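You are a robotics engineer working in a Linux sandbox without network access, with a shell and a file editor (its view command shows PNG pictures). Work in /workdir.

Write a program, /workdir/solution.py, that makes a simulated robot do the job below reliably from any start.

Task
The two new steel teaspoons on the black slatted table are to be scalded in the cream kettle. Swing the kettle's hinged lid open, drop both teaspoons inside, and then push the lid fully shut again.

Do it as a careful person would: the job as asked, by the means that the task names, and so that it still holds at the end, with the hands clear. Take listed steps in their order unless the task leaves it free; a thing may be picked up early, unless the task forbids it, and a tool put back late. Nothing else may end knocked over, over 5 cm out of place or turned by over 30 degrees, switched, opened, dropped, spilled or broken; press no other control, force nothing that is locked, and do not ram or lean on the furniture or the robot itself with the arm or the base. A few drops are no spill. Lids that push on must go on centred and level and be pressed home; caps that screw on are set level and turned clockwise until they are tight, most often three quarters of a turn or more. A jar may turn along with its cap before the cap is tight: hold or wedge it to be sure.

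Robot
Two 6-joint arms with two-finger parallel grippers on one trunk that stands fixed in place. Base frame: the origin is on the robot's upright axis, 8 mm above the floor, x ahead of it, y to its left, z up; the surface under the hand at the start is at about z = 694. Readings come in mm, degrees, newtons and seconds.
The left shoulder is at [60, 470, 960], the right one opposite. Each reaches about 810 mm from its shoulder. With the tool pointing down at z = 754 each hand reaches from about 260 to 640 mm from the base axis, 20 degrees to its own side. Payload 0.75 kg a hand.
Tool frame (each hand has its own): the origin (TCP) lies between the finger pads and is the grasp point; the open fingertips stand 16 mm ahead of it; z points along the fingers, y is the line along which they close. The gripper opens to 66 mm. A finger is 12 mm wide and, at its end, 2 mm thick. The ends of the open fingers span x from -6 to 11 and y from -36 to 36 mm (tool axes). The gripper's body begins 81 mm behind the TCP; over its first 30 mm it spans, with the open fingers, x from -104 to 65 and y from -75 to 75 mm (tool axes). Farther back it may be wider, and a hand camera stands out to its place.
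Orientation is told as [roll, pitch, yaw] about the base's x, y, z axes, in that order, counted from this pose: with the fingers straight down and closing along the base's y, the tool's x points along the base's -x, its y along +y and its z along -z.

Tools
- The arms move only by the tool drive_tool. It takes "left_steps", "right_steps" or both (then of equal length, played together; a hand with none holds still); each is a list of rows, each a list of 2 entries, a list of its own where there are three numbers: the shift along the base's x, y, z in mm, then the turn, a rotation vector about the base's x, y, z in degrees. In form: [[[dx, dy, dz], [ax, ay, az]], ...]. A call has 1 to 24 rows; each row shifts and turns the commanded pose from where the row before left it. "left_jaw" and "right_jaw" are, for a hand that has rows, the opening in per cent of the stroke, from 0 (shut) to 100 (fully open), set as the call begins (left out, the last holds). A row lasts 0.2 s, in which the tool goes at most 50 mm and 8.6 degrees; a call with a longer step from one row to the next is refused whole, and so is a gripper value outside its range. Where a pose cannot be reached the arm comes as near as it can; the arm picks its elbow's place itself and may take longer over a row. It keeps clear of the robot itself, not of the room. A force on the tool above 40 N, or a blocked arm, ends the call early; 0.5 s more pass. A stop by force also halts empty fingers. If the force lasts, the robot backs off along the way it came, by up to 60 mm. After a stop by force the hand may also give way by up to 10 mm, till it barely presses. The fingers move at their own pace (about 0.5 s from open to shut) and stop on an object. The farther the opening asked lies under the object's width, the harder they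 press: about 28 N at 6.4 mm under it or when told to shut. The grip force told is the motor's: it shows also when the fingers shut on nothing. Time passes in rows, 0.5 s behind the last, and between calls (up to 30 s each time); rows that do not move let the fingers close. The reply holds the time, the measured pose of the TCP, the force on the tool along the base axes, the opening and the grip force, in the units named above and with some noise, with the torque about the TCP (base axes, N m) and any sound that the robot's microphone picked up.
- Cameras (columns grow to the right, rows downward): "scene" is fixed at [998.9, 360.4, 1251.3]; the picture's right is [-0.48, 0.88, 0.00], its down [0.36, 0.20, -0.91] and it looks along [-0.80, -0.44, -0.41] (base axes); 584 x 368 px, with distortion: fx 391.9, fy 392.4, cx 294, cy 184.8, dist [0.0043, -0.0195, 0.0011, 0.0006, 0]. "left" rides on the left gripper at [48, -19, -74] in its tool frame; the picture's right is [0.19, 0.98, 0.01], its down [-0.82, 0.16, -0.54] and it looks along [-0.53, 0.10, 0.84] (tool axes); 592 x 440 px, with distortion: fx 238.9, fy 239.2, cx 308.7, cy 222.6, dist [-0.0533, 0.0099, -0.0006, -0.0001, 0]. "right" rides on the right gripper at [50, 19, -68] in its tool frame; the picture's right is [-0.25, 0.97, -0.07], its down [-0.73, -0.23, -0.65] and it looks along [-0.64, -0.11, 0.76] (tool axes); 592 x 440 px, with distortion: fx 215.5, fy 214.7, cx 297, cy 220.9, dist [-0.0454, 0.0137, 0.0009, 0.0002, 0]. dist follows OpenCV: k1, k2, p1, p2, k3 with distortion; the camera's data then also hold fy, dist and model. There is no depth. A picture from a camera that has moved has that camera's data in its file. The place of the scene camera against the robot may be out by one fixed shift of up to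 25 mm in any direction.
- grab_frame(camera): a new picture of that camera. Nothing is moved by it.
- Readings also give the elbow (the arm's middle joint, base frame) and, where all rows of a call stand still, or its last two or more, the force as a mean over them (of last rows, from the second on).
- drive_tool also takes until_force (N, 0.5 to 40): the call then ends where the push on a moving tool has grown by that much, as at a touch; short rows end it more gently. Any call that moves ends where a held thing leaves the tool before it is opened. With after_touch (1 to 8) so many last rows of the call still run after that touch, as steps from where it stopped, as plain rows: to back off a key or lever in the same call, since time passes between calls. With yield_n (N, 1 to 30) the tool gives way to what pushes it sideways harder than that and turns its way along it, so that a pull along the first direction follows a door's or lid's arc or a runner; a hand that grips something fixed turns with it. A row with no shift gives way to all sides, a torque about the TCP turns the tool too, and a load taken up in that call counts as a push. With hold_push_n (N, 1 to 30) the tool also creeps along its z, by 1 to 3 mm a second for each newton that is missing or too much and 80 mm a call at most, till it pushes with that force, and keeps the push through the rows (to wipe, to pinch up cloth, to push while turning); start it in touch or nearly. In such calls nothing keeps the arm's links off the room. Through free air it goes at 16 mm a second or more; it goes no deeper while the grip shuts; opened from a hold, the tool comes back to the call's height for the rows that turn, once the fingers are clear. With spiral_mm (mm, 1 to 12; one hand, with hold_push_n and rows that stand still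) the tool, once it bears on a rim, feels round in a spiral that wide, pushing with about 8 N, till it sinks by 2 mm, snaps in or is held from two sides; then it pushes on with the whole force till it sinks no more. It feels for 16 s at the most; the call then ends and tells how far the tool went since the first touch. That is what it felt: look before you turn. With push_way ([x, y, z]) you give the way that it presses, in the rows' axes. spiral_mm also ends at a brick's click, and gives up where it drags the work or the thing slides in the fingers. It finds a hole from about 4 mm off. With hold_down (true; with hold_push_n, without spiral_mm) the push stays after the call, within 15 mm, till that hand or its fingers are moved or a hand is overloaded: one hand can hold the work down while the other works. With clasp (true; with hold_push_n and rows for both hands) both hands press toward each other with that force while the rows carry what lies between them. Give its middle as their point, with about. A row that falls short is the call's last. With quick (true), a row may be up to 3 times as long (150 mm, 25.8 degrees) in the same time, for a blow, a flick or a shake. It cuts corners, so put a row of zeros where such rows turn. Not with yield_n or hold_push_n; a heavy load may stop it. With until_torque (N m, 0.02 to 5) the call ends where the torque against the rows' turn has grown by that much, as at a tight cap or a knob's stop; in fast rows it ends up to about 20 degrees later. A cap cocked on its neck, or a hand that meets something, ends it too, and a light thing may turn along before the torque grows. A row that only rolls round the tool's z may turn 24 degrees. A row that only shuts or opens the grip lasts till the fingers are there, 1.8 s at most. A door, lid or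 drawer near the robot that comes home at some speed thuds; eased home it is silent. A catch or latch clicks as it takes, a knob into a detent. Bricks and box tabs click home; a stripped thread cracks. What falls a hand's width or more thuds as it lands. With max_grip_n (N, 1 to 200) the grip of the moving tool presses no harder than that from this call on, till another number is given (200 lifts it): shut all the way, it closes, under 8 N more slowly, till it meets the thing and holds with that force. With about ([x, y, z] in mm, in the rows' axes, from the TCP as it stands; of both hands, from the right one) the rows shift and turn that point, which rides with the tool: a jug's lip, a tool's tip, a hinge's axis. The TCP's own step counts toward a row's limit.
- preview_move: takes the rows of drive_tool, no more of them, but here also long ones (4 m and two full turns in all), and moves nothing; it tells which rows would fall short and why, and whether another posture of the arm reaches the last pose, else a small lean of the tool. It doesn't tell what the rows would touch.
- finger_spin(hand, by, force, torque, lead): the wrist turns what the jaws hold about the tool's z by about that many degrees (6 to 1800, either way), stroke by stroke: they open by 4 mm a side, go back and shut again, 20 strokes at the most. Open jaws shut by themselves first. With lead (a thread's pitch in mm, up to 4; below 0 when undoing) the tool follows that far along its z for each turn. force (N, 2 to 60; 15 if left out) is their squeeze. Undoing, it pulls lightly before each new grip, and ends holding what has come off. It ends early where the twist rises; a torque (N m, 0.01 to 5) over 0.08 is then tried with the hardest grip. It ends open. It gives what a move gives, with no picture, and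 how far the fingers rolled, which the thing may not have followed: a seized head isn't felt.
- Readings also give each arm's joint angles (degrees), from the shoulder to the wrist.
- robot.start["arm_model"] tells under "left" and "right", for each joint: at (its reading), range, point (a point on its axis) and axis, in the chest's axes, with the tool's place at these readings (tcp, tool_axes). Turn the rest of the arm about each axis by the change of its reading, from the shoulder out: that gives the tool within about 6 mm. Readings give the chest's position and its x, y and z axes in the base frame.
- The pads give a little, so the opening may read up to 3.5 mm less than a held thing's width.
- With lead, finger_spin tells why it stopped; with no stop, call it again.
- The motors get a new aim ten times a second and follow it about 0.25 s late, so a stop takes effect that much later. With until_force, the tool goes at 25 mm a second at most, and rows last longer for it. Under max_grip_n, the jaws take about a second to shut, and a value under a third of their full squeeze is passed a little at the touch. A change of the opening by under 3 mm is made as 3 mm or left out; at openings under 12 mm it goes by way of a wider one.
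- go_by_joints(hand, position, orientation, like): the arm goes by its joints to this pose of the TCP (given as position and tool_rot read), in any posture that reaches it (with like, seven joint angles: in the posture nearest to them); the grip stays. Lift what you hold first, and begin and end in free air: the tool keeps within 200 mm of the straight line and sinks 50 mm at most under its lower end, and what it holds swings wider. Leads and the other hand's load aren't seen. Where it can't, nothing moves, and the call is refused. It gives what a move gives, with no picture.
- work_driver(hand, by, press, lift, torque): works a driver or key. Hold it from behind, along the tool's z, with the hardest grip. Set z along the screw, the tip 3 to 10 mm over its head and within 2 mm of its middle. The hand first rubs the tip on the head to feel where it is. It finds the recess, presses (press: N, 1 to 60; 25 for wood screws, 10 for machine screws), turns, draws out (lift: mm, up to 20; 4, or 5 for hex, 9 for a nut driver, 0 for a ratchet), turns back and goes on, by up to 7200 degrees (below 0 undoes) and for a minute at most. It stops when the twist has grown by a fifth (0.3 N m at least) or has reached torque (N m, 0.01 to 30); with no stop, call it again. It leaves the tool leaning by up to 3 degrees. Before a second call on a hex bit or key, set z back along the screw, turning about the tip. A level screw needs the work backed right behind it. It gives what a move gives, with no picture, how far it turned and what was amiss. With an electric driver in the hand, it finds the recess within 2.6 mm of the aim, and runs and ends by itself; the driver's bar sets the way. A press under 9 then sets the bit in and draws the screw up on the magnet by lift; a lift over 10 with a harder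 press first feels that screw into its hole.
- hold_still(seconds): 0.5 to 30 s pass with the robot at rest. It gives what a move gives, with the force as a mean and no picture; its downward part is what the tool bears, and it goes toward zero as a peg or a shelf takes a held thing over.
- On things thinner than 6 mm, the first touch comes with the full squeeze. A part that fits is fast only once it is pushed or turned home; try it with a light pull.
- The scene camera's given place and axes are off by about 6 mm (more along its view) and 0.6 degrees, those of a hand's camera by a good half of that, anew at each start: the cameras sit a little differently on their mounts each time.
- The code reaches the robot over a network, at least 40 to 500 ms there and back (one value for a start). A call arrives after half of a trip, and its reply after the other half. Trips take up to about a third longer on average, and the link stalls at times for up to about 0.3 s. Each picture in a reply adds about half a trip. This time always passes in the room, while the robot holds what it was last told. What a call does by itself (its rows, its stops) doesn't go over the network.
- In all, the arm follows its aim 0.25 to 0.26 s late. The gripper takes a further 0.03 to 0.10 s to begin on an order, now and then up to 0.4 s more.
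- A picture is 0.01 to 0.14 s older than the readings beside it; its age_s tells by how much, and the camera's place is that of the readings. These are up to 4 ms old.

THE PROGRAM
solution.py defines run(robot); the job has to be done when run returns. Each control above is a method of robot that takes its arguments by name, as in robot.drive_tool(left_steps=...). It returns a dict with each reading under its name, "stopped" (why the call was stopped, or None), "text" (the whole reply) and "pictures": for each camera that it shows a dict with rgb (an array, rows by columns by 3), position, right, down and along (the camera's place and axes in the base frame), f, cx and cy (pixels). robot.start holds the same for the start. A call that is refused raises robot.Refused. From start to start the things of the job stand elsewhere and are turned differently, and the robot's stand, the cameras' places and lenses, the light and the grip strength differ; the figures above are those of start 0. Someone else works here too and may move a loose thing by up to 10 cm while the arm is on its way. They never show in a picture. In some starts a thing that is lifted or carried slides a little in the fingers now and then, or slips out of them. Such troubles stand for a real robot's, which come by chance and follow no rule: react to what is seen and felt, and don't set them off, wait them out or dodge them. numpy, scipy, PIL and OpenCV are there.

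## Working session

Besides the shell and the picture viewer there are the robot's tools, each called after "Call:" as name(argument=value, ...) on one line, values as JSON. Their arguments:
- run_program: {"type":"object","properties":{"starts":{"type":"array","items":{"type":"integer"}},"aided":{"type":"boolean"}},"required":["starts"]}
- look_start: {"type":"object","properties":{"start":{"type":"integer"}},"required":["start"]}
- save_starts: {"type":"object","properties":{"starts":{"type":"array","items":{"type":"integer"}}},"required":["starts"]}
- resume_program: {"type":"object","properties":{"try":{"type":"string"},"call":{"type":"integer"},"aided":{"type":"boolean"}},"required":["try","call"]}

Start 0 reads:
time_s: 0.0
left_position: [272.4, 100.7, 1071.7]
left_tool_rot: [0.5, 0.3, 0.0]
left_wrist_force: [0.0, -0.4, -0.1]
left_wrist_torque: [-0.01, -0.02, -0.01]
left_gripper_width: 66.0
left_finger_force: 0.0
left_joint angles: [60.1, 13.9, 0.0, 69.4, 0.0, 97.3, 60.1]
left_elbow: [125.0, 356.9, 1236.9]
right_position: [314.1, -163.7, 1071.3]
right_tool_rot: [-0.6, 0.5, 0.0]
right_wrist_force: [0.3, -0.2, 0.0]
right_wrist_torque: [-0.08, 0.02, 0.03]
right_gripper_width: 66.0
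right_finger_force: 0.1
right_joint angles: [50.3, 8.2, 0.0, 77.5, 0.1, 95.2, 50.2]
right_elbow: [125.2, -392.0, 1248.0]
chest position: [-0.1, -0.0, 959.9]
chest axes: [[1.0, 0.0, 0.0], [0.0, 1.0, 0.0], [0.0, 0.0, 1.0]]
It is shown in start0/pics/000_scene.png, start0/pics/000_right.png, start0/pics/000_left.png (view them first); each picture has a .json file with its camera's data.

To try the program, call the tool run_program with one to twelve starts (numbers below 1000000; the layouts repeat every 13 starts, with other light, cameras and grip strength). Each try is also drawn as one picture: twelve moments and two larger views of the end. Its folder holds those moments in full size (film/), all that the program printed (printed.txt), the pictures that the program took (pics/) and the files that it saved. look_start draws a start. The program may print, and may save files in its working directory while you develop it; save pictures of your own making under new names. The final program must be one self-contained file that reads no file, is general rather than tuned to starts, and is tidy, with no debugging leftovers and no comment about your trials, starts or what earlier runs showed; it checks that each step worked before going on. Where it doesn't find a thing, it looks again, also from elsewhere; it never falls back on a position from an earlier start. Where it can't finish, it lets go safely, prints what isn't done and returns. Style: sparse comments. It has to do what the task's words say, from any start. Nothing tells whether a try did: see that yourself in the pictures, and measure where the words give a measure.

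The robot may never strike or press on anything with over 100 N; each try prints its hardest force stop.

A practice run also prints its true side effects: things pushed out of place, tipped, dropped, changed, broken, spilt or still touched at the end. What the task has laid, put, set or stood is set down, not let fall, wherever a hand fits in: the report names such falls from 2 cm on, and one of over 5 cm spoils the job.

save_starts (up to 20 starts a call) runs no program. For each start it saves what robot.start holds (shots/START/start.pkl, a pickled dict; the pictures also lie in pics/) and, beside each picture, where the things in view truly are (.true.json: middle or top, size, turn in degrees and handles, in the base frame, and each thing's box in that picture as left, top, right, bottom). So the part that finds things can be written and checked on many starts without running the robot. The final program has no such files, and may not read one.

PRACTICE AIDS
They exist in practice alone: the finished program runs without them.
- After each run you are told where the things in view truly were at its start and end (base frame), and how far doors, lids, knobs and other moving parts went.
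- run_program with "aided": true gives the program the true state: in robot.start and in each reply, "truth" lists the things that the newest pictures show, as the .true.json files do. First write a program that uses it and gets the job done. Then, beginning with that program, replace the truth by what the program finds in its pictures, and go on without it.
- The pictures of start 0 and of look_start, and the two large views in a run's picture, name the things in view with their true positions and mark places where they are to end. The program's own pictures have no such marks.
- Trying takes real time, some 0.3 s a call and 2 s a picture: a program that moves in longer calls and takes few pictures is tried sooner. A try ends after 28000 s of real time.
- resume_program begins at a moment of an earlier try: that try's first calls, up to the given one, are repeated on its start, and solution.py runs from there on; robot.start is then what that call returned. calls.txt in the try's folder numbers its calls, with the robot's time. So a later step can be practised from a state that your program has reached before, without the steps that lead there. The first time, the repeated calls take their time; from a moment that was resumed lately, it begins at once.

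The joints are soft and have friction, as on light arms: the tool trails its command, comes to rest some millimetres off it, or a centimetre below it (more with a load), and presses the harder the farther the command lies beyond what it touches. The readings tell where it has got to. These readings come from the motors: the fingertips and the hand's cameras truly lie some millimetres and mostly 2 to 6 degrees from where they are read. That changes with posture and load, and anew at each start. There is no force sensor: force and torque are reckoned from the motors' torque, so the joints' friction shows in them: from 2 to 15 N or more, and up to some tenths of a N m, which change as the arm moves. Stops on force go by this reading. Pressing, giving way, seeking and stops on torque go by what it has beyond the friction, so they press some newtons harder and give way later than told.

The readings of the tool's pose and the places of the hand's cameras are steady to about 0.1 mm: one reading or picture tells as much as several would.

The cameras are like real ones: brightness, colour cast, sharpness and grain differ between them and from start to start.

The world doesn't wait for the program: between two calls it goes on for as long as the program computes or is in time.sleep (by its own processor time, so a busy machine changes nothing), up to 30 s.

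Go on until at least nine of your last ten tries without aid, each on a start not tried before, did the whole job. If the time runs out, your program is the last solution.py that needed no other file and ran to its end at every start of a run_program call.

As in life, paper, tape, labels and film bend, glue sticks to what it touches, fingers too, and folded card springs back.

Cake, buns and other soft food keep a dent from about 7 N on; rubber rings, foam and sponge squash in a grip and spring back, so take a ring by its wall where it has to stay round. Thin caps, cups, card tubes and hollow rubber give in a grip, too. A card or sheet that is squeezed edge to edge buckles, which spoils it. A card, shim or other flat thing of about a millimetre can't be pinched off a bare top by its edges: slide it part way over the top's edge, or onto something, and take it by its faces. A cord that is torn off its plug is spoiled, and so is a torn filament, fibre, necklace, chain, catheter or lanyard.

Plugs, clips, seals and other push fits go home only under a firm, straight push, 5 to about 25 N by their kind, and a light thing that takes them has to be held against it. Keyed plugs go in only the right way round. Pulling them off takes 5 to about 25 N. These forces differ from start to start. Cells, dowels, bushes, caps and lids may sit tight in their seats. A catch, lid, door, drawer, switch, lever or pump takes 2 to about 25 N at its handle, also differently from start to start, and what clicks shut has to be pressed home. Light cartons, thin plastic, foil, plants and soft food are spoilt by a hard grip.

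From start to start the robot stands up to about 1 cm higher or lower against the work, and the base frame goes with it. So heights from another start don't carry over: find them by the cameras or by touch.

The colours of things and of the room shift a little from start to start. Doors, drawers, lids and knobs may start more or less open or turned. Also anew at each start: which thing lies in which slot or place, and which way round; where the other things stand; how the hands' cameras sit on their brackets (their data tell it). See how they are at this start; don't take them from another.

```bash
cd /workdir; ls -laR . | head -50; cat start0/pics/*.json; nproc; free -g; python3 -c "import cv2, scipy, numpy; print(cv2.__version__, scipy.__version__, numpy.__version__)"; pip list 2>/dev/null
```

```text
.:
total 16
drwxr-xr-x  4 agent agent 4096 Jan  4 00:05 .
drwxr-xr-x 22 root  root  4096 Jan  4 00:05 ..
drwxr-xr-x  2 agent agent 4096 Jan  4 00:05 pics
drwxr-xr-x  3 agent agent 4096 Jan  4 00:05 start0

./pics:
total 8
drwxr-xr-x 2 agent agent 4096 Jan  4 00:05 .
drwxr-xr-x 4 agent agent 4096 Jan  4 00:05 ..

./start0:
total 12
drwxr-xr-x 3 agent agent 4096 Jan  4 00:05 .
drwxr-xr-x 4 agent agent 4096 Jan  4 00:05 ..
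drwxr-xr-x 2 agent agent 4096 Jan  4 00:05 pics

./start0/pics:
total 1052
drwxr-xr-x 2 agent agent   4096 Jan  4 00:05 .
drwxr-xr-x 3 agent agent   4096 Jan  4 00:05 ..
-rw-r--r-- 1 agent agent    273 Jan  1  1970 000_left.json
-rw-r--r-- 1 agent agent 384856 Jan  1  1970 000_left.png
-rw-r--r-- 1 agent agent    275 Jan  1  1970 000_right.json
-rw-r--r-- 1 agent agent 361053 Jan  1  1970 000_right.png
-rw-r--r-- 1 agent agent    273 Jan  1  1970 000_scene.json
-rw-r--r-- 1 agent agent 304083 Jan  1  1970 000_scene.png
{"position": [224.2, 81.9, 1145.4], "right": [-0.1889, 0.982, 0.0038], "down": [0.8267, 0.157, 0.5402], "along": [0.5298, 0.1052, -0.8415], "f": 238.9, "cx": 308.7, "cy": 222.6, "fy": 239.2, "dist": [-0.0533, 0.0099, -0.0006, -0.0001, 0], "model": "radial", "age_s": 0.036}{"position": [264.0, -144.4, 1139.2], "right": [0.2461, 0.9679, 0.0527], "down": [0.7336, -0.2214, 0.6425], "along": [0.6335, -0.1195, -0.7644], "f": 215.5, "cx": 297.0, "cy": 220.9, "fy": 214.7, "dist": [-0.0454, 0.0137, 0.0009, 0.0002, 0], "model": "radial", "age_s": 0.04}{"position": [998.9, 360.4, 1251.3], "right": [-0.4786, 0.878, 0.0], "down": [0.3607, 0.1966, -0.9117], "along": [-0.8005, -0.4364, -0.4108], "f": 391.9, "cx": 294.0, "cy": 184.8, "fy": 392.4, "dist": [0.0043, -0.0195, 0.0011, 0.0006, 0], "model": "radial", "age_s": 0.051}2
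               total        used        free      shared  buff/cache   available
Mem:               3           0           3           0           0           3
Swap:              0           0           0
4.12.0 1.16.1 2.3.5
```

View /workdir/start0/pics/000_scene.png

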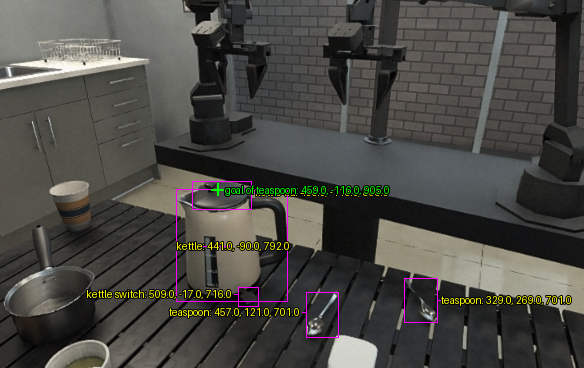

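View /workdir/start0/pics/000_right.png

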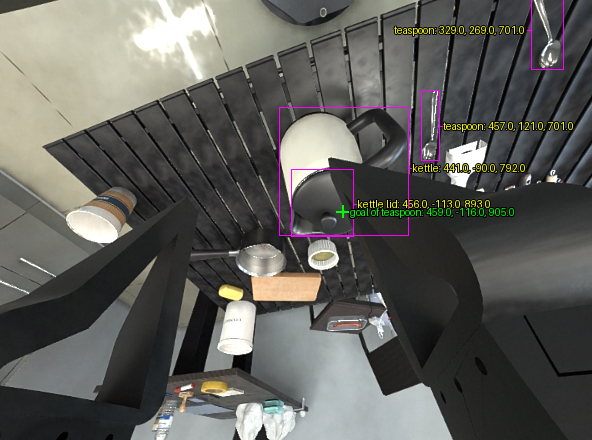

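View /workdir/start0/pics/000_left.png

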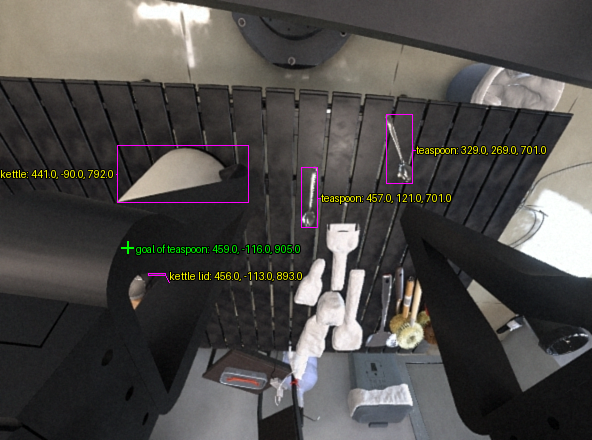

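Call:
save_starts(starts=[0,1,2,3,4,5,6,7,8,9,10,11,12,13,14,15,16,17,18,19])

```text
shots/0: start.pkl, pics/000_scene.true.json, pics/000_right.true.json, pics/000_left.true.json
shots/1: start.pkl, pics/000_scene.true.json, pics/000_right.true.json, pics/000_left.true.json
shots/2: start.pkl, pics/000_scene.true.json, pics/000_right.true.json, pics/000_left.true.json
shots/3: start.pkl, pics/000_scene.true.json, pics/000_right.true.json, pics/000_left.true.json
shots/4: start.pkl, pics/000_scene.true.json, pics/000_right.true.json, pics/000_left.true.json
shots/5: start.pkl, pics/000_scene.true.json, pics/000_right.true.json, pics/000_left.true.json
shots/6: start.pkl, pics/000_scene.true.json, pics/000_right.true.json, pics/000_left.true.json
shots/7: start.pkl, pics/000_scene.true.json, pics/000_right.true.json, pics/000_left.true.json
shots/8: start.pkl, pics/000_scene.true.json, pics/000_right.true.json, pics/000_left.true.json
shots/9: start.pkl, pics/000_scene.true.json, pics/000_right.true.json, pics/000_left.true.json
shots/10: start.pkl, pics/000_scene.true.json, pics/000_right.true.json, pics/000_left.true.json
shots/11: start.pkl, pics/000_scene.true.json, pics/000_right.true.json, pics/000_left.true.json
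shots/12: start.pkl, pics/000_scene.true.json, pics/000_right.true.json, pics/000_left.true.json
shots/13: start.pkl, pics/000_scene.true.json, pics/000_right.true.json, pics/000_left.true.json
shots/14: start.pkl, pics/000_scene.true.json, pics/000_right.true.json, pics/000_left.true.json
shots/15: start.pkl, pics/000_scene.true.json, pics/000_right.true.json, pics/000_left.true.json
shots/16: start.pkl, pics/000_scene.true.json, pics/000_right.true.json, pics/000_left.true.json
shots/17: start.pkl, pics/000_scene.true.json, pics/000_right.true.json, pics/000_left.true.json
shots/18: start.pkl, pics/000_scene.true.json, pics/000_right.true.json, pics/000_left.true.json
shots/19: start.pkl, pics/000_scene.true.json, pics/000_right.true.json, pics/000_left.true.json
```

```bash
cd /workdir; ls -R shots | head -30; cat shots/0/pics/*.true.json; python3 -c "
import pickle
d=pickle.load(open('shots/0/start.pkl','rb'))
for k,v in d.items():
    if k!='pictures': print(k,v)
print({k:{a:(b if a!='rgb' else b.shape) for a,b in v.items()} for k,v in d['pictures'].items()})
"
```

```text
shots:
0
1
10
11
12
13
14
15
16
17
18
19
2
3
4
5
6
7
8
9

shots/0:
pics
start.pkl

shots/0/pics:
000_left.json
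000_left.png
000_left.true.json
{"time_s": 0.0, "things": [{"name": "kettle lid", "centre": [456.0, -113.0, 893.0], "handles": [[466.0, -127.0, 916.0]], "moves": "turns", "axis": [-0.84, -0.55, 0.0], "pivot": [425.0, -65.0, 893.0], "now": -0.0, "shut_open": [0.0, 82.0], "box": [148, 273, 165, 275]}, {"name": "teaspoon", "centre": [457.0, 121.0, 701.0], "size": [140.0, 29.0, 14.0], "yaw": 3.0, "tilt": 0, "foot_top_z": [694.0, 708.0], "handles": [[437.0, 120.0, 701.0]], "box": [301, 167, 317, 227]}, {"name": "kettle", "centre": [441.0, -90.0, 792.0], "size": [219.0, 156.0, 196.0], "yaw": 123.0, "tilt": 0, "foot_top_z": [694.0, 890.0], "handles": [[390.0, -11.0, 807.0]], "box": [117, 145, 248, 202]}, {"name": "teaspoon", "centre": [329.0, 269.0, 701.0], "size": [140.0, 29.0, 14.0], "yaw": 35.0, "tilt": 0, "foot_top_z": [694.0, 708.0], "handles": [[313.0, 258.0, 701.0]], "box": [386, 114, 412, 183]}, {"name": "kettle switch", "centre": [509.0, -17.0, 716.0], "handles": [[511.0, -12.0, 720.0]], "moves": "turns", "axis": [-0.89, 0.45, 0.0], "pivot": [491.0, -52.0, 716.0], "now": -0.0, "shut_open": [0.0, 14.0]}]}{"time_s": 0.0, "things": [{"name": "kettle lid", "centre": [456.0, -113.0, 893.0], "handles": [[466.0, -127.0, 916.0]], "moves": "turns", "axis": [-0.84, -0.55, 0.0], "pivot": [425.0, -65.0, 893.0], "now": -0.0, "shut_open": [0.0, 82.0], "box": [291, 169, 353, 236]}, {"name": "teaspoon", "centre": [457.0, 121.0, 701.0], "size": [140.0, 29.0, 14.0], "yaw": 3.0, "tilt": 0, "foot_top_z": [694.0, 708.0], "handles": [[437.0, 120.0, 701.0]], "box": [421, 90, 439, 160]}, {"name": "kettle", "centre": [441.0, -90.0, 792.0], "size": [219.0, 156.0, 196.0], "yaw": 123.0, "tilt": 0, "foot_top_z": [694.0, 890.0], "handles": [[390.0, -11.0, 807.0]], "box": [279, 107, 408, 235]}, {"name":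 "teaspoon", "centre": [329.0, 269.0, 701.0], "size": [140.0, 29.0, 14.0], "yaw": 35.0, "tilt": 0, "foot_top_z": [694.0, 708.0], "handles": [[313.0, 258.0, 701.0]], "box": [531, -4, 563, 69]}, {"name": "kettle switch", "centre": [509.0, -17.0, 716.0], "handles": [[511.0, -12.0, 720.0]], "moves": "turns", "axis": [-0.89, 0.45, 0.0], "pivot": [491.0, -52.0, 716.0], "now": -0.0, "shut_open": [0.0, 14.0]}]}{"time_s": 0.0, "things": [{"name": "kettle lid", "centre": [456.0, -113.0, 893.0], "handles": [[466.0, -127.0, 916.0]], "moves": "turns", "axis": [-0.84, -0.55, 0.0], "pivot": [425.0, -65.0, 893.0], "now": -0.0, "shut_open": [0.0, 82.0], "box": [192, 181, 251, 209]}, {"name": "teaspoon", "centre": [457.0, 121.0, 701.0], "size": [140.0, 29.0, 14.0], "yaw": 3.0, "tilt": 0, "foot_top_z": [694.0, 708.0], "handles": [[437.0, 120.0, 701.0]], "box": [306, 292, 338, 337]}, {"name": "kettle", "centre": [441.0, -90.0, 792.0], "size": [219.0, 156.0, 196.0], "yaw": 123.0, "tilt": 0, "foot_top_z": [694.0, 890.0], "handles": [[390.0, -11.0, 807.0]], "box": [176, 189, 287, 301]}, {"name": "teaspoon", "centre": [329.0, 269.0, 701.0], "size": [140.0, 29.0, 14.0], "yaw": 35.0, "tilt": 0, "foot_top_z": [694.0, 708.0], "handles": [[313.0, 258.0, 701.0]], "box": [404, 278, 437, 322]}, {"name": "kettle switch", "centre": [509.0, -17.0, 716.0], "handles": [[511.0, -12.0, 720.0]], "moves": "turns", "axis": [-0.89, 0.45, 0.0], "pivot": [491.0, -52.0, 716.0], "now": -0.0, "shut_open": [0.0, 14.0], "box": [238, 287, 258, 306]}]}stopped None
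text time_s: 0.0
left_position: [272.4, 100.7, 1071.7]
left_tool_rot: [0.5, 0.3, 0.0]
left_wrist_force: [0.0, -0.4, -0.1]
left_wrist_torque: [-0.01, -0.02, -0.01]
left_gripper_width: 66.0
left_finger_force: 0.0
left_joint angles: [60.1, 13.9, 0.0, 69.4, 0.0, 97.3, 60.1]
left_elbow: [125.0, 356.9, 1236.9]
right_position: [314.1, -163.7, 1071.3]
right_tool_rot: [-0.6, 0.5, 0.0]
right_wrist_force: [0.3, -0.2, 0.0]
right_wrist_torque: [-0.08, 0.02, 0.03]
right_gripper_width: 66.0
right_finger_force: 0.1
right_joint angles: [50.3, 8.2, 0.0, 77.5, 0.1, 95.2, 50.2]
right_elbow: [125.2, -392.0, 1248.0]
chest position: [-0.1, -0.0, 959.9]
chest axes: [[1.0, 0.0, 0.0], [0.0, 1.0, 0.0], [0.0, 0.0, 1.0]]
time_s 0.0
left_position [272.4, 100.7, 1071.7]
left_tool_rot [0.5, 0.3, 0.0]
left_wrist_force [0.0, -0.4, -0.1]
left_wrist_torque [-0.01, -0.02, -0.01]
left_gripper_width 66.0
left_finger_force 0.0
left_joint angles [60.1, 13.9, 0.0, 69.4, 0.0, 97.3, 60.1]
left_elbow [125.0, 356.9, 1236.9]
right_position [314.1, -163.7, 1071.3]
right_tool_rot [-0.6, 0.5, 0.0]
right_wrist_force [0.3, -0.2, 0.0]
right_wrist_torque [-0.08, 0.02, 0.03]
right_gripper_width 66.0
right_finger_force 0.1
right_joint angles [50.3, 8.2, 0.0, 77.5, 0.1, 95.2, 50.2]
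right_elbow [125.2, -392.0, 1248.0]
chest position [-0.1, -0.0, 959.9]
chest axes [[1.0, 0.0, 0.0], [0.0, 1.0, 0.0], [0.0, 0.0, 1.0]]
arm_model {'left': {'at': [60.08, 13.94, 0.0, 69.44, 0.04, 97.25, 60.06], 'range': [[-175.0, 175.0], [-104.0, 70.0], [0.0, 0.0], [2.0, 178.0], [-175.0, 175.0], [-105.0, 126.0], [-175.0, 175.0]], 'point': [[60.0, 470.0, -48.0], [60.0, 470.0, 0.0], [60.0, 470.0, 0.0], [124.9, 357.3, 276.8], [223.9, 185.1, 299.9], [273.5, 99.0, 311.4], [272.9, 100.0, 206.7]], 'axis': [[0.0, 0.0, -1.0], [0.8667, 0.4988, 0.0], [0.0, 0.0, 0.0], [0.8667, 0.4988, 0.0], [-0.4954, 0.861, -0.1153], [0.8668, 0.4987, -0.0007], [0.0061, -0.0092, 0.9999]], 'slides': [False, False, False, False, False, False, False], 'tcp': [272.4, 100.8, 111.7], 'tool_axes': [[-1.0, -0.0003, 0.0053], [-0.0003, 1.0, 0.0092], [-0.0053, 0.0092, -0.9999]]}, 'right': {'at': [50.3, 8.19, 0.0, 77.5, 0.06, 95.16, 50.22], 'range': [[-175.0, 175.0], [-104.0, 70.0], [0.0, 0.0], [2.0, 178.0], [-175.0, 175.0], [-105.0, 126.0], [-175.0, 175.0]], 'point': [[60.0, -470.0, -48.1], [60.0, -470.0, 0.0], [60.0, -470.0, 0.0], [125.0, -391.8, 288.5], [252.3, -238.3, 303.5], [316.0, -161.6, 311.0], [314.9, -162.7, 206.3]], 'axis': [[0.0, 0.0, 1.0], [-0.7694, 0.6387, 0.0], [0.0, 0.0, 0.0], [-0.7694, 0.6387, 0.0], [0.6369, 0.7673, 0.0752], [-0.7695, 0.6387, 0.0011], [-0.0104, -0.0107, -0.9999]], 'slides': [False, False, False, False, False, False, False], 'tcp': [314.0, -163.7, 111.3], 'tool_axes': [[-1.0, -0.0007, 0.0096], [-0.0008, 0.9999, -0.0107], [-0.0096, -0.0107, -0.9999]]}}
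{'scene': {'position': array([ 998.9,  360.4, 1251.3]), 'right': array([-0.4786,  0.878 ,  0.    ]), 'down': array([ 0.3607,  0.1966, -0.9117]), 'along': array([-0.8005, -0.4364, -0.4108]), 'f': 391.9, 'cx': 294.0, 'cy': 184.8, 'fy': 392.4, 'dist': array([ 0.0043, -0.0195,  0.0011,  0.0006,  0.    ]), 'model': 'radial', 'age_s': 0.051, 'rgb': (368, 584, 3)}, 'right': {'position': array([ 264. , -144.4, 1139.2]), 'right': array([0.2461, 0.9679, 0.0527]), 'down': array([ 0.7336, -0.2214,  0.6425]), 'along': array([ 0.6335, -0.1195, -0.7644]), 'f': 215.5, 'cx': 297.0, 'cy': 220.9, 'fy': 214.7, 'dist': array([-0.0454,  0.0137,  0.0009,  0.0002,  0.    ]), 'model': 'radial', 'age_s': 0.04, 'rgb': (440, 592, 3)}, 'left': {'position': array([ 224.2,   81.9, 1145.4]), 'right': array([-0.1889,  0.982 ,  0.0038]), 'down': array([0.8267, 0.157 , 0.5402]), 'along': array([ 0.5298,  0.1052, -0.8415]), 'f': 238.9, 'cx': 308.7, 'cy': 222.6, 'fy': 239.2, 'dist': array([-0.0533,  0.0099, -0.0006, -0.0001,  0.    ]), 'model': 'radial', 'age_s': 0.036, 'rgb': (440, 592, 3)}}
```

```bash
cd /workdir; mkdir -p dev; cat > dev/ov.py <<'E'
import pickle, json, numpy as np, cv2
for s in range(20):
    d=pickle.load(open(f'shots/{s}/start.pkl','rb'))
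    T={}
    for c in ['scene','left','right']:
        for t in json.load(open(f'shots/{s}/pics/000_{c}.true.json'))['things']:
            T[(t['name'],tuple(t['centre']))]=t
    print('---',s,d['left_position'],d['right_position'],'scene',d['pictures']['scene']['position'],d['pictures']['scene']['f'],[d['pictures'][c]['rgb'].shape for c in d['pictures']])
    for k,t in sorted(T.items()):
        print('   ',{a:b for a,b in t.items() if a not in('box','moves')})
for c in ['scene','left','right']:
  for g in range(0,20,6):
    ims=[]
    for s in range(g,g+6):
        if s<20:
            im=pickle.load(open(f'shots/{s}/start.pkl','rb'))['pictures'][c]['rgb'][:,:,::-1]
            im=cv2.resize(im,(640,440)).copy(); cv2.putText(im,str(s),(5,25),0,0.9,(0,255,255),2)
        else: im=np.zeros((440,640,3),np.uint8)
        ims.append(im)
    cv2.imwrite(f'dev/ov_{c}_{g}.png',np.vstack([np.hstack(ims[:3]),np.hstack(ims[3:])]))
E
python3 dev/ov.py
```

```text
--- 0 [272.4, 100.7, 1071.7] [314.1, -163.7, 1071.3] scene [ 998.9  360.4 1251.3] 391.9 [(368, 584, 3), (440, 592, 3), (440, 592, 3)]
    {'name': 'kettle', 'centre': [441.0, -90.0, 792.0], 'size': [219.0, 156.0, 196.0], 'yaw': 123.0, 'tilt': 0, 'foot_top_z': [694.0, 890.0], 'handles': [[390.0, -11.0, 807.0]]}
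    {'name': 'kettle lid', 'centre': [456.0, -113.0, 893.0], 'handles': [[466.0, -127.0, 916.0]], 'axis': [-0.84, -0.55, 0.0], 'pivot': [425.0, -65.0, 893.0], 'now': -0.0, 'shut_open': [0.0, 82.0]}
    {'name': 'kettle switch', 'centre': [509.0, -17.0, 716.0], 'handles': [[511.0, -12.0, 720.0]], 'axis': [-0.89, 0.45, 0.0], 'pivot': [491.0, -52.0, 716.0], 'now': -0.0, 'shut_open': [0.0, 14.0]}
    {'name': 'teaspoon', 'centre': [329.0, 269.0, 701.0], 'size': [140.0, 29.0, 14.0], 'yaw': 35.0, 'tilt': 0, 'foot_top_z': [694.0, 708.0], 'handles': [[313.0, 258.0, 701.0]]}
    {'name': 'teaspoon', 'centre': [457.0, 121.0, 701.0], 'size': [140.0, 29.0, 14.0], 'yaw': 3.0, 'tilt': 0, 'foot_top_z': [694.0, 708.0], 'handles': [[437.0, 120.0, 701.0]]}
--- 1 [277.6, 84.8, 1086.3] [339.4, -245.0, 1087.0] scene [ 967.7 -314.4 1260.4] 448.8 [(368, 584, 3), (440, 592, 3), (440, 592, 3)]
    {'name': 'kettle', 'centre': [391.0, -154.0, 803.0], 'size': [219.0, 156.0, 196.0], 'yaw': 32.0, 'tilt': 0, 'foot_top_z': [705.0, 901.0], 'handles': [[470.0, -105.0, 818.0]]}
    {'name': 'kettle lid', 'centre': [367.0, -168.0, 904.0], 'handles': [[353.0, -177.0, 927.0]], 'axis': [-0.52, 0.85, 0.0], 'pivot': [416.0, -138.0, 904.0], 'now': -0.0, 'shut_open': [0.0, 82.0]}
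    {'name': 'kettle switch', 'centre': [462.0, -223.0, 727.0], 'handles': [[466.0, -226.0, 731.0]], 'axis': [0.48, 0.88, 0.0], 'pivot': [427.0, -205.0, 727.0], 'now': -0.0, 'shut_open': [0.0, 14.0]}
    {'name': 'teaspoon', 'centre': [359.0, 71.0, 712.0], 'size': [140.0, 29.0, 14.0], 'yaw': -68.0, 'tilt': 0, 'foot_top_z': [705.0, 719.0], 'handles': [[352.0, 89.0, 712.0]]}
    {'name': 'teaspoon', 'centre': [365.0, 280.0, 712.0], 'size': [140.0, 29.0, 14.0], 'yaw': -1.0, 'tilt': 0, 'foot_top_z': [705.0, 719.0], 'handles': [[346.0, 280.0, 712.0]]}
--- 2 [299.3, 470.5, 1152.7] [325.6, -320.1, 1155.7] scene [1238.4  208.3 1245.4] 458.2 [(368, 584, 3), (440, 592, 3), (440, 592, 3)]
    {'name': 'kettle', 'centre': [509.0, -258.0, 801.0], 'size': [219.0, 156.0, 196.0], 'yaw': 75.0, 'tilt': 0, 'foot_top_z': [703.0, 899.0], 'handles': [[533.0, -168.0, 816.0]]}
    {'name': 'kettle lid', 'centre': [501.0, -285.0, 902.0], 'handles': [[497.0, -301.0, 925.0]], 'axis': [-0.96, 0.26, 0.0], 'pivot': [517.0, -229.0, 902.0], 'now': -0.0, 'shut_open': [0.0, 82.0]}
    {'name': 'teaspoon', 'centre': [413.0, 162.0, 710.0], 'size': [140.0, 29.0, 14.0], 'yaw': -50.0, 'tilt': 2, 'foot_top_z': [702.0, 718.0], 'handles': [[401.0, 176.0, 710.0]]}
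    {'name': 'teaspoon', 'centre': [417.0, -25.0, 710.0], 'size': [140.0, 29.0, 14.0], 'yaw': 49.0, 'tilt': 0, 'foot_top_z': [703.0, 717.0], 'handles': [[404.0, -40.0, 710.0]]}
--- 3 [267.8, 111.8, 1086.8] [347.5, -694.9, 1073.9] scene [1200.   179.2 1289.2] 522.7 [(368, 584, 3), (440, 592, 3), (440, 592, 3)]
    {'name': 'kettle', 'centre': [478.0, -62.0, 803.0], 'size': [219.0, 156.0, 196.0], 'yaw': -104.0, 'tilt': 0, 'foot_top_z': [705.0, 901.0], 'handles': [[456.0, -153.0, 818.0]]}
    {'name': 'kettle lid', 'centre': [485.0, -35.0, 904.0], 'handles': [[488.0, -19.0, 927.0]], 'axis': [0.97, -0.24, 0.0], 'pivot': [471.0, -91.0, 904.0], 'now': -0.0, 'shut_open': [0.0, 82.0]}
    {'name': 'kettle switch', 'centre': [378.0, -62.0, 727.0], 'handles': [[374.0, -64.0, 731.0]], 'axis': [0.28, -0.96, 0.0], 'pivot': [416.0, -51.0, 727.0], 'now': -0.0, 'shut_open': [0.0, 14.0]}
    {'name': 'paper cup', 'centre': [571.0, -572.0, 761.0], 'size': [90.0, 88.0, 112.0], 'yaw': -92.0, 'tilt': 0, 'foot_top_z': [705.0, 818.0]}
    {'name': 'teaspoon', 'centre': [306.0, 234.0, 712.0], 'size': [140.0, 29.0, 14.0], 'yaw': -86.0, 'tilt': 0, 'foot_top_z': [705.0, 719.0], 'handles': [[305.0, 253.0, 712.0]]}
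    {'name': 'teaspoon', 'centre': [382.0, 187.0, 712.0], 'size': [140.0, 29.0, 14.0], 'yaw': -56.0, 'tilt': 0, 'foot_top_z': [705.0, 719.0], 'handles': [[371.0, 203.0, 712.0]]}
--- 4 [288.7, 32.1, 1077.2] [341.8, -241.6, 1078.9] scene [1161.1   -5.6 1213.1] 436.4 [(368, 584, 3), (440, 592, 3), (440, 592, 3)]
    {'name': 'kettle', 'centre': [493.0, -229.0, 794.0], 'size': [219.0, 156.0, 196.0], 'yaw': 97.0, 'tilt': 0, 'foot_top_z': [697.0, 892.0], 'handles': [[481.0, -136.0, 810.0]]}
    {'name': 'kettle lid', 'centre': [496.0, -257.0, 895.0], 'handles': [[499.0, -273.0, 919.0]], 'axis': [-0.99, -0.13, 0.0], 'pivot': [489.0, -199.0, 895.0], 'now': -0.0, 'shut_open': [0.0, 82.0]}
    {'name': 'kettle switch', 'centre': [586.0, -193.0, 719.0], 'handles': [[590.0, -190.0, 723.0]], 'axis': [-0.61, 0.8, 0.0], 'pivot': [554.0, -216.0, 719.0], 'now': -0.0, 'shut_open': [0.0, 14.0]}
    {'name': 'teaspoon', 'centre': [365.0, 91.0, 704.0], 'size': [140.0, 29.0, 14.0], 'yaw': -18.0, 'tilt': 0, 'foot_top_z': [697.0, 711.0], 'handles': [[347.0, 97.0, 703.0]]}
    {'name': 'teaspoon', 'centre': [452.0, 241.0, 704.0], 'size': [140.0, 29.0, 14.0], 'yaw': 119.0, 'tilt': 0, 'foot_top_z': [697.0, 711.0], 'handles': [[461.0, 224.0, 703.0]]}
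--- 5 [309.4, 173.4, 1086.1] [349.2, -692.7, 1072.8] scene [ 730.8  671.9 1237.3] 357.8 [(368, 584, 3), (440, 592, 3), (440, 592, 3)]
    {'name': 'kettle', 'centre': [488.0, -40.0, 803.0], 'size': [219.0, 156.0, 196.0], 'yaw': -90.0, 'tilt': 0, 'foot_top_z': [705.0, 901.0], 'handles': [[488.0, -134.0, 818.0]]}
    {'name': 'kettle lid', 'centre': [488.0, -12.0, 904.0], 'handles': [[488.0, 4.0, 927.0]], 'axis': [1.0, 0.0, 0.0], 'pivot': [488.0, -70.0, 904.0], 'now': -0.0, 'shut_open': [0.0, 82.0]}
    {'name': 'kettle switch', 'centre': [391.0, -64.0, 727.0], 'handles': [[387.0, -67.0, 731.0]], 'axis': [0.5, -0.87, 0.0], 'pivot': [425.0, -45.0, 727.0], 'now': -0.0, 'shut_open': [0.0, 14.0]}
    {'name': 'paper cup', 'centre': [488.0, -570.0, 761.0], 'size': [90.0, 88.0, 112.0], 'yaw': -87.0, 'tilt': 0, 'foot_top_z': [705.0, 817.0]}
    {'name': 'teaspoon', 'centre': [318.0, 114.0, 712.0], 'size': [140.0, 29.0, 14.0], 'yaw': -79.0, 'tilt': 0, 'foot_top_z': [705.0, 719.0], 'handles': [[314.0, 133.0, 712.0]]}
    {'name': 'teaspoon', 'centre': [382.0, 246.0, 712.0], 'size': [140.0, 29.0, 14.0], 'yaw': -74.0, 'tilt': 0, 'foot_top_z': [705.0, 719.0], 'handles': [[376.0, 265.0, 712.0]]}
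--- 6 [284.1, 59.8, 1114.5] [334.5, -328.4, 1132.0] scene [1072.6  209.6 1211.5] 410.1 [(368, 584, 3), (440, 592, 3), (440, 592, 3)]
    {'name': 'kettle', 'centre': [465.0, -210.0, 809.0], 'size': [219.0, 156.0, 196.0], 'yaw': -13.0, 'tilt': 0, 'foot_top_z': [711.0, 907.0], 'handles': [[556.0, -232.0, 824.0]]}
    {'name': 'kettle lid', 'centre': [437.0, -203.0, 910.0], 'handles': [[421.0, -200.0, 933.0]], 'axis': [0.23, 0.97, 0.0], 'pivot': [494.0, -217.0, 910.0], 'now': -0.0, 'shut_open': [0.0, 82.0]}
    {'name': 'kettle switch', 'centre': [465.0, -310.0, 733.0], 'handles': [[467.0, -314.0, 737.0]], 'axis': [0.96, 0.28, 0.0], 'pivot': [454.0, -272.0, 733.0], 'now': -0.0, 'shut_open': [0.0, 14.0]}
    {'name': 'teaspoon', 'centre': [435.0, -49.0, 718.0], 'size': [140.0, 29.0, 14.0], 'yaw': -26.0, 'tilt': 0, 'foot_top_z': [711.0, 725.0], 'handles': [[418.0, -40.0, 718.0]]}
    {'name': 'teaspoon', 'centre': [437.0, 118.0, 718.0], 'size': [140.0, 29.0, 14.0], 'yaw': -42.0, 'tilt': 0, 'foot_top_z': [711.0, 725.0], 'handles': [[423.0, 131.0, 718.0]]}
--- 7 [272.6, 100.1, 1079.8] [259.7, -129.7, 1126.3] scene [1042.4   78.1 1088.4] 375.1 [(368, 584, 3), (440, 592, 3), (440, 592, 3)]
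    {'name': 'kettle', 'centre': [375.0, -54.0, 796.0], 'size': [219.0, 156.0, 196.0], 'yaw': 160.0, 'tilt': 0, 'foot_top_z': [698.0, 894.0], 'handles': [[287.0, -23.0, 811.0]]}
    {'name': 'kettle lid', 'centre': [401.0, -64.0, 897.0], 'handles': [[417.0, -69.0, 921.0]], 'axis': [-0.34, -0.94, 0.0], 'pivot': [347.0, -44.0, 897.0], 'now': -0.0, 'shut_open': [0.0, 82.0]}
    {'name': 'kettle switch', 'centre': [385.0, 45.0, 720.0], 'handles': [[384.0, 49.0, 724.0]], 'axis': [-0.98, -0.18, 0.0], 'pivot': [392.0, 6.0, 720.0], 'now': -0.0, 'shut_open': [0.0, 14.0]}
    {'name': 'teaspoon', 'centre': [297.0, 100.0, 705.0], 'size': [140.0, 29.0, 14.0], 'yaw': -11.0, 'tilt': 0, 'foot_top_z': [698.0, 713.0], 'handles': [[278.0, 104.0, 705.0]]}
    {'name': 'teaspoon', 'centre': [419.0, 200.0, 705.0], 'size': [140.0, 29.0, 14.0], 'yaw': -106.0, 'tilt': 0, 'foot_top_z': [698.0, 713.0], 'handles': [[425.0, 218.0, 705.0]]}
--- 8 [274.3, 95.0, 1088.0] [324.2, -722.8, 1079.6] scene [ 809.1 1045.3 1379. ] 512.4 [(368, 584, 3), (440, 592, 3), (440, 592, 3)]
    {'name': 'kettle', 'centre': [530.0, -118.0, 804.0], 'size': [219.0, 156.0, 196.0], 'yaw': -118.0, 'tilt': 0, 'foot_top_z': [706.0, 902.0], 'handles': [[486.0, -201.0, 820.0]]}
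    {'name': 'kettle lid', 'centre': [544.0, -94.0, 905.0], 'handles': [[551.0, -79.0, 929.0]], 'axis': [0.88, -0.47, 0.0], 'pivot': [516.0, -145.0, 905.0], 'now': -0.0, 'shut_open': [0.0, 82.0]}
    {'name': 'kettle switch', 'centre': [434.0, -94.0, 728.0], 'handles': [[429.0, -95.0, 732.0]], 'axis': [0.03, -1.0, 0.0], 'pivot': [473.0, -93.0, 728.0], 'now': -0.0, 'shut_open': [0.0, 14.0]}
    {'name': 'paper cup', 'centre': [490.0, -551.0, 763.0], 'size': [90.0, 88.0, 112.0], 'yaw': -88.0, 'tilt': 0, 'foot_top_z': [706.0, 819.0]}
    {'name': 'teaspoon', 'centre': [391.0, 62.0, 714.0], 'size': [140.0, 29.0, 14.0], 'yaw': -35.0, 'tilt': 0, 'foot_top_z': [706.0, 721.0], 'handles': [[375.0, 74.0, 713.0]]}
    {'name': 'teaspoon', 'centre': [431.0, 274.0, 714.0], 'size': [140.0, 29.0, 14.0], 'yaw': 73.0, 'tilt': 0, 'foot_top_z': [706.0, 721.0], 'handles': [[425.0, 255.0, 713.0]]}
--- 9 [282.0, 69.7, 1084.7] [328.8, -259.0, 1086.6] scene [ 981.6  256.6 1090.1] 393.9 [(368, 584, 3), (440, 592, 3), (440, 592, 3)]
    {'name': 'kettle', 'centre': [380.0, -179.0, 802.0], 'size': [219.0, 156.0, 196.0], 'yaw': -18.0, 'tilt': 0, 'foot_top_z': [704.0, 900.0], 'handles': [[470.0, -207.0, 817.0]]}
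    {'name': 'kettle lid', 'centre': [354.0, -170.0, 902.0], 'handles': [[338.0, -166.0, 926.0]], 'axis': [0.3, 0.95, 0.0], 'pivot': [409.0, -188.0, 903.0], 'now': -0.0, 'shut_open': [0.0, 82.0]}
    {'name': 'kettle switch', 'centre': [374.0, -278.0, 726.0], 'handles': [[375.0, -283.0, 730.0]], 'axis': [0.98, 0.21, 0.0], 'pivot': [366.0, -240.0, 726.0], 'now': -0.0, 'shut_open': [0.0, 14.0]}
    {'name': 'teaspoon', 'centre': [376.0, 108.0, 711.0], 'size': [140.0, 29.0, 14.0], 'yaw': -37.0, 'tilt': 0, 'foot_top_z': [704.0, 718.0], 'handles': [[360.0, 120.0, 711.0]]}
    {'name': 'teaspoon', 'centre': [399.0, 3.0, 711.0], 'size': [140.0, 29.0, 14.0], 'yaw': 18.0, 'tilt': 0, 'foot_top_z': [704.0, 718.0], 'handles': [[381.0, -3.0, 711.0]]}
--- 10 [275.5, 91.5, 1072.9] [305.5, -178.6, 1074.2] scene [1099.8  107.8 1252.1] 443.6 [(368, 584, 3), (440, 592, 3), (440, 592, 3)]
    {'name': 'kettle', 'centre': [454.0, -174.0, 790.0], 'size': [219.0, 156.0, 196.0], 'yaw': 82.0, 'tilt': 0, 'foot_top_z': [692.0, 888.0], 'handles': [[467.0, -81.0, 805.0]]}
    {'name': 'kettle lid', 'centre': [450.0, -201.0, 891.0], 'handles': [[448.0, -218.0, 914.0]], 'axis': [-0.99, 0.13, 0.0], 'pivot': [458.0, -144.0, 891.0], 'now': -0.0, 'shut_open': [0.0, 82.0]}
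    {'name': 'kettle switch', 'centre': [553.0, -163.0, 714.0], 'handles': [[558.0, -161.0, 718.0]], 'axis': [-0.38, 0.93, 0.0], 'pivot': [517.0, -178.0, 714.0], 'now': -0.0, 'shut_open': [0.0, 14.0]}
    {'name': 'teaspoon', 'centre': [370.0, 98.0, 699.0], 'size': [140.0, 29.0, 14.0], 'yaw': 104.0, 'tilt': 0, 'foot_top_z': [692.0, 706.0], 'handles': [[375.0, 79.0, 699.0]]}
    {'name': 'teaspoon', 'centre': [421.0, 276.0, 699.0], 'size': [140.0, 29.0, 14.0], 'yaw': -101.0, 'tilt': 0, 'foot_top_z': [692.0, 706.0], 'handles': [[425.0, 295.0, 699.0]]}
--- 11 [396.2, 469.7, 1111.7] [317.4, -359.9, 1115.4] scene [ 636.9  832.1 1188.1] 493.4 [(368, 584, 3), (440, 592, 3), (440, 592, 3)]
    {'name': 'kettle', 'centre': [390.0, -247.0, 807.0], 'size': [219.0, 156.0, 196.0], 'yaw': -176.0, 'tilt': 0, 'foot_top_z': [709.0, 905.0], 'handles': [[297.0, -253.0, 822.0]]}
    {'name': 'kettle lid', 'centre': [418.0, -245.0, 908.0], 'handles': [[434.0, -244.0, 931.0]], 'axis': [0.06, -1.0, 0.0], 'pivot': [360.0, -249.0, 908.0], 'now': -0.0, 'shut_open': [0.0, 82.0]}
    {'name': 'kettle switch', 'centre': [360.0, -152.0, 731.0], 'handles': [[357.0, -148.0, 735.0]], 'axis': [-0.83, -0.55, 0.0], 'pivot': [381.0, -185.0, 731.0], 'now': -0.0, 'shut_open': [0.0, 14.0]}
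    {'name': 'teaspoon', 'centre': [388.0, 4.0, 716.0], 'size': [140.0, 29.0, 14.0], 'yaw': 156.0, 'tilt': 0, 'foot_top_z': [709.0, 723.0], 'handles': [[406.0, -3.0, 716.0]]}
    {'name': 'teaspoon', 'centre': [508.0, 23.0, 716.0], 'size': [140.0, 29.0, 14.0], 'yaw': -98.0, 'tilt': 0, 'foot_top_z': [709.0, 723.0], 'handles': [[511.0, 42.0, 716.0]]}
--- 12 [283.3, 63.8, 1086.5] [401.6, -320.7, 1086.8] scene [1054.4  -71.7 1243.4] 408.9 [(368, 584, 3), (440, 592, 3), (440, 592, 3)]
    {'name': 'burnt milk pan', 'centre': [605.0, -540.0, 754.0], 'size': [288.0, 145.0, 98.0], 'yaw': -43.0, 'tilt': 0, 'foot_top_z': [704.0, 803.0], 'handles': [[669.0, -595.0, 781.0]]}
    {'name': 'kettle', 'centre': [409.0, -217.0, 802.0], 'size': [219.0, 156.0, 196.0], 'yaw': -89.0, 'tilt': 0, 'foot_top_z': [704.0, 900.0], 'handles': [[410.0, -310.0, 818.0]]}
    {'name': 'kettle lid', 'centre': [409.0, -189.0, 903.0], 'handles': [[408.0, -173.0, 927.0]], 'axis': [1.0, 0.01, 0.0], 'pivot': [409.0, -247.0, 903.0], 'now': -0.0, 'shut_open': [0.0, 82.0]}
    {'name': 'kettle switch', 'centre': [313.0, -242.0, 726.0], 'handles': [[308.0, -245.0, 730.0]], 'axis': [0.51, -0.86, 0.0], 'pivot': [346.0, -222.0, 726.0], 'now': -0.0, 'shut_open': [0.0, 14.0]}
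    {'name': 'paper cup', 'centre': [375.0, -591.0, 761.0], 'size': [90.0, 88.0, 112.0], 'yaw': -105.0, 'tilt': 0, 'foot_top_z': [704.0, 817.0]}
    {'name': 'teaspoon', 'centre': [353.0, 176.0, 712.0], 'size': [140.0, 29.0, 14.0], 'yaw': 26.0, 'tilt': 0, 'foot_top_z': [704.0, 719.0], 'handles': [[336.0, 168.0, 711.0]]}
    {'name': 'teaspoon', 'centre': [392.0, 54.0, 712.0], 'size': [140.0, 29.0, 14.0], 'yaw': -32.0, 'tilt': 0, 'foot_top_z': [704.0, 719.0], 'handles': [[376.0, 64.0, 711.0]]}
--- 13 [267.5, 112.9, 1082.4] [324.6, -721.2, 1069.1] scene [1216.3  203.9 1266.3] 458.6 [(368, 584, 3), (440, 592, 3), (440, 592, 3)]
    {'name': 'kettle', 'centre': [441.0, -90.0, 803.0], 'size': [219.0, 156.0, 196.0], 'yaw': 123.0, 'tilt': 0, 'foot_top_z': [705.0, 901.0], 'handles': [[390.0, -11.0, 818.0]]}
    {'name': 'kettle lid', 'centre': [456.0, -113.0, 904.0], 'handles': [[466.0, -127.0, 927.0]], 'axis': [-0.84, -0.55, 0.0], 'pivot': [425.0, -64.0, 904.0], 'now': -0.0, 'shut_open': [0.0, 82.0]}
    {'name': 'kettle switch', 'centre': [509.0, -17.0, 727.0], 'handles': [[511.0, -12.0, 731.0]], 'axis': [-0.89, 0.45, 0.0], 'pivot': [491.0, -51.0, 727.0], 'now': -0.0, 'shut_open': [0.0, 14.0]}
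    {'name': 'paper cup', 'centre': [473.0, -597.0, 761.0], 'size': [90.0, 88.0, 112.0], 'yaw': -87.0, 'tilt': 0, 'foot_top_z': [705.0, 817.0]}
    {'name': 'teaspoon', 'centre': [328.0, 269.0, 712.0], 'size': [140.0, 29.0, 14.0], 'yaw': 35.0, 'tilt': 0, 'foot_top_z': [705.0, 719.0], 'handles': [[313.0, 258.0, 712.0]]}
    {'name': 'teaspoon', 'centre': [457.0, 121.0, 712.0], 'size': [140.0, 29.0, 14.0], 'yaw': 3.0, 'tilt': 0, 'foot_top_z': [705.0, 719.0], 'handles': [[437.0, 120.0, 712.0]]}
--- 14 [282.5, 66.4, 1105.0] [350.7, -228.4, 1084.3] scene [ 924.3  419.8 1261.7] 368.6 [(368, 584, 3), (440, 592, 3), (440, 592, 3)]
    {'name': 'kettle', 'centre': [391.0, -154.0, 801.0], 'size': [219.0, 156.0, 196.0], 'yaw': 32.0, 'tilt': 0, 'foot_top_z': [703.0, 899.0], 'handles': [[470.0, -105.0, 816.0]]}
    {'name': 'kettle lid', 'centre': [367.0, -168.0, 902.0], 'handles': [[353.0, -177.0, 925.0]], 'axis': [-0.52, 0.85, 0.0], 'pivot': [416.0, -138.0, 902.0], 'now': -0.0, 'shut_open': [0.0, 82.0]}
    {'name': 'kettle switch', 'centre': [462.0, -223.0, 725.0], 'handles': [[466.0, -226.0, 729.0]], 'axis': [0.48, 0.88, 0.0], 'pivot': [427.0, -205.0, 725.0], 'now': -0.0, 'shut_open': [0.0, 14.0]}
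    {'name': 'teaspoon', 'centre': [359.0, 71.0, 710.0], 'size': [140.0, 29.0, 14.0], 'yaw': -68.0, 'tilt': 0, 'foot_top_z': [703.0, 717.0], 'handles': [[352.0, 89.0, 710.0]]}
    {'name': 'teaspoon', 'centre': [365.0, 280.0, 710.0], 'size': [140.0, 29.0, 14.0], 'yaw': -1.0, 'tilt': 0, 'foot_top_z': [703.0, 717.0], 'handles': [[346.0, 280.0, 710.0]]}
--- 15 [287.6, 36.0, 1075.9] [328.5, -259.1, 1123.7] scene [1088.4  313.2 1107.8] 420.4 [(368, 584, 3), (440, 592, 3), (440, 592, 3)]
    {'name': 'kettle', 'centre': [509.0, -258.0, 793.0], 'size': [219.0, 156.0, 196.0], 'yaw': 75.0, 'tilt': 0, 'foot_top_z': [695.0, 891.0], 'handles': [[533.0, -168.0, 808.0]]}
    {'name': 'kettle lid', 'centre': [501.0, -285.0, 894.0], 'handles': [[497.0, -301.0, 917.0]], 'axis': [-0.96, 0.26, 0.0], 'pivot': [517.0, -229.0, 894.0], 'now': -0.0, 'shut_open': [0.0, 82.0]}
    {'name': 'teaspoon', 'centre': [413.0, 162.0, 702.0], 'size': [140.0, 29.0, 14.0], 'yaw': -50.0, 'tilt': 2, 'foot_top_z': [695.0, 710.0], 'handles': [[401.0, 176.0, 702.0]]}
    {'name': 'teaspoon', 'centre': [417.0, -25.0, 702.0], 'size': [140.0, 29.0, 14.0], 'yaw': 49.0, 'tilt': 0, 'foot_top_z': [695.0, 709.0], 'handles': [[404.0, -40.0, 702.0]]}
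--- 16 [354.6, 221.5, 1077.8] [347.5, -694.5, 1064.7] scene [1316.4 -175.6 1129.3] 506.3 [(368, 584, 3), (440, 592, 3), (440, 592, 3)]
    {'name': 'kettle', 'centre': [478.0, -62.0, 794.0], 'size': [219.0, 156.0, 196.0], 'yaw': -104.0, 'tilt': 0, 'foot_top_z': [696.0, 892.0], 'handles': [[456.0, -153.0, 809.0]]}
    {'name': 'kettle lid', 'centre': [485.0, -35.0, 894.0], 'handles': [[488.0, -19.0, 918.0]], 'axis': [0.97, -0.24, 0.0], 'pivot': [471.0, -91.0, 895.0], 'now': -0.0, 'shut_open': [0.0, 82.0]}
    {'name': 'paper cup', 'centre': [571.0, -572.0, 752.0], 'size': [90.0, 88.0, 112.0], 'yaw': -92.0, 'tilt': 0, 'foot_top_z': [696.0, 808.0]}
    {'name': 'teaspoon', 'centre': [306.0, 234.0, 703.0], 'size': [140.0, 29.0, 14.0], 'yaw': -86.0, 'tilt': 0, 'foot_top_z': [696.0, 710.0], 'handles': [[305.0, 253.0, 703.0]]}
    {'name': 'teaspoon', 'centre': [382.0, 187.0, 703.0], 'size': [140.0, 29.0, 14.0], 'yaw': -56.0, 'tilt': 0, 'foot_top_z': [696.0, 710.0], 'handles': [[371.0, 203.0, 703.0]]}
--- 17 [279.6, 78.5, 1077.3] [349.0, -231.8, 1078.5] scene [ 868.1  604.2 1202.8] 384.3 [(368, 584, 3), (440, 592, 3), (440, 592, 3)]
    {'name': 'kettle', 'centre': [493.0, -229.0, 794.0], 'size': [219.0, 156.0, 196.0], 'yaw': 97.0, 'tilt': 0, 'foot_top_z': [696.0, 892.0], 'handles': [[481.0, -136.0, 809.0]]}
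    {'name': 'kettle lid', 'centre': [496.0, -257.0, 895.0], 'handles': [[499.0, -273.0, 918.0]], 'axis': [-0.99, -0.13, 0.0], 'pivot': [489.0, -199.0, 895.0], 'now': -0.0, 'shut_open': [0.0, 82.0]}
    {'name': 'kettle switch', 'centre': [586.0, -193.0, 718.0], 'handles': [[590.0, -190.0, 722.0]], 'axis': [-0.61, 0.8, 0.0], 'pivot': [554.0, -216.0, 718.0], 'now': -0.0, 'shut_open': [0.0, 14.0]}
    {'name': 'teaspoon', 'centre': [365.0, 91.0, 703.0], 'size': [140.0, 29.0, 14.0], 'yaw': -18.0, 'tilt': 0, 'foot_top_z': [696.0, 710.0], 'handles': [[347.0, 97.0, 703.0]]}
    {'name': 'teaspoon', 'centre': [452.0, 241.0, 703.0], 'size': [140.0, 29.0, 14.0], 'yaw': 119.0, 'tilt': 0, 'foot_top_z': [696.0, 710.0], 'handles': [[461.0, 224.0, 703.0]]}
--- 18 [314.2, 165.7, 1074.9] [266.7, -114.4, 1074.2] scene [ 180.5 1153.5 1220.7] 507.3 [(368, 584, 3), (440, 592, 3), (440, 592, 3)]
    {'name': 'kettle', 'centre': [488.0, -40.0, 791.0], 'size': [219.0, 156.0, 196.0], 'yaw': -90.0, 'tilt': 0, 'foot_top_z': [694.0, 889.0], 'handles': [[488.0, -134.0, 807.0]]}
    {'name': 'kettle lid', 'centre': [488.0, -12.0, 892.0], 'handles': [[488.0, 4.0, 916.0]], 'axis': [1.0, 0.0, 0.0], 'pivot': [488.0, -70.0, 892.0], 'now': -0.0, 'shut_open': [0.0, 82.0]}
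    {'name': 'kettle switch', 'centre': [391.0, -64.0, 716.0], 'handles': [[387.0, -67.0, 720.0]], 'axis': [0.5, -0.87, 0.0], 'pivot': [425.0, -45.0, 716.0], 'now': -0.0, 'shut_open': [0.0, 14.0]}
    {'name': 'teaspoon', 'centre': [318.0, 114.0, 701.0], 'size': [140.0, 29.0, 14.0], 'yaw': -79.0, 'tilt': 0, 'foot_top_z': [694.0, 708.0], 'handles': [[314.0, 133.0, 700.0]]}
    {'name': 'teaspoon', 'centre': [382.0, 246.0, 701.0], 'size': [140.0, 29.0, 14.0], 'yaw': -74.0, 'tilt': 0, 'foot_top_z': [694.0, 708.0], 'handles': [[376.0, 265.0, 700.0]]}
--- 19 [290.0, 14.2, 1071.4] [341.9, -241.0, 1074.2] scene [1438.3 -152.9 1332. ] 502.3 [(368, 584, 3), (440, 592, 3), (440, 592, 3)]
    {'name': 'kettle', 'centre': [465.0, -210.0, 790.0], 'size': [219.0, 156.0, 196.0], 'yaw': -13.0, 'tilt': 0, 'foot_top_z': [692.0, 888.0], 'handles': [[556.0, -232.0, 805.0]]}
    {'name': 'kettle lid', 'centre': [437.0, -203.0, 891.0], 'handles': [[421.0, -200.0, 914.0]], 'axis': [0.23, 0.97, 0.0], 'pivot': [494.0, -217.0, 891.0], 'now': -0.0, 'shut_open': [0.0, 82.0]}
    {'name': 'kettle switch', 'centre': [465.0, -310.0, 714.0], 'handles': [[467.0, -314.0, 718.0]], 'axis': [0.96, 0.28, 0.0], 'pivot': [454.0, -272.0, 714.0], 'now': -0.0, 'shut_open': [0.0, 14.0]}
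    {'name': 'teaspoon', 'centre': [435.0, -49.0, 699.0], 'size': [140.0, 29.0, 14.0], 'yaw': -26.0, 'tilt': 0, 'foot_top_z': [692.0, 706.0], 'handles': [[418.0, -40.0, 699.0]]}
    {'name': 'teaspoon', 'centre': [437.0, 118.0, 699.0], 'size': [140.0, 29.0, 14.0], 'yaw': -42.0, 'tilt': 0, 'foot_top_z': [692.0, 706.0], 'handles': [[423.0, 131.0, 699.0]]}
```

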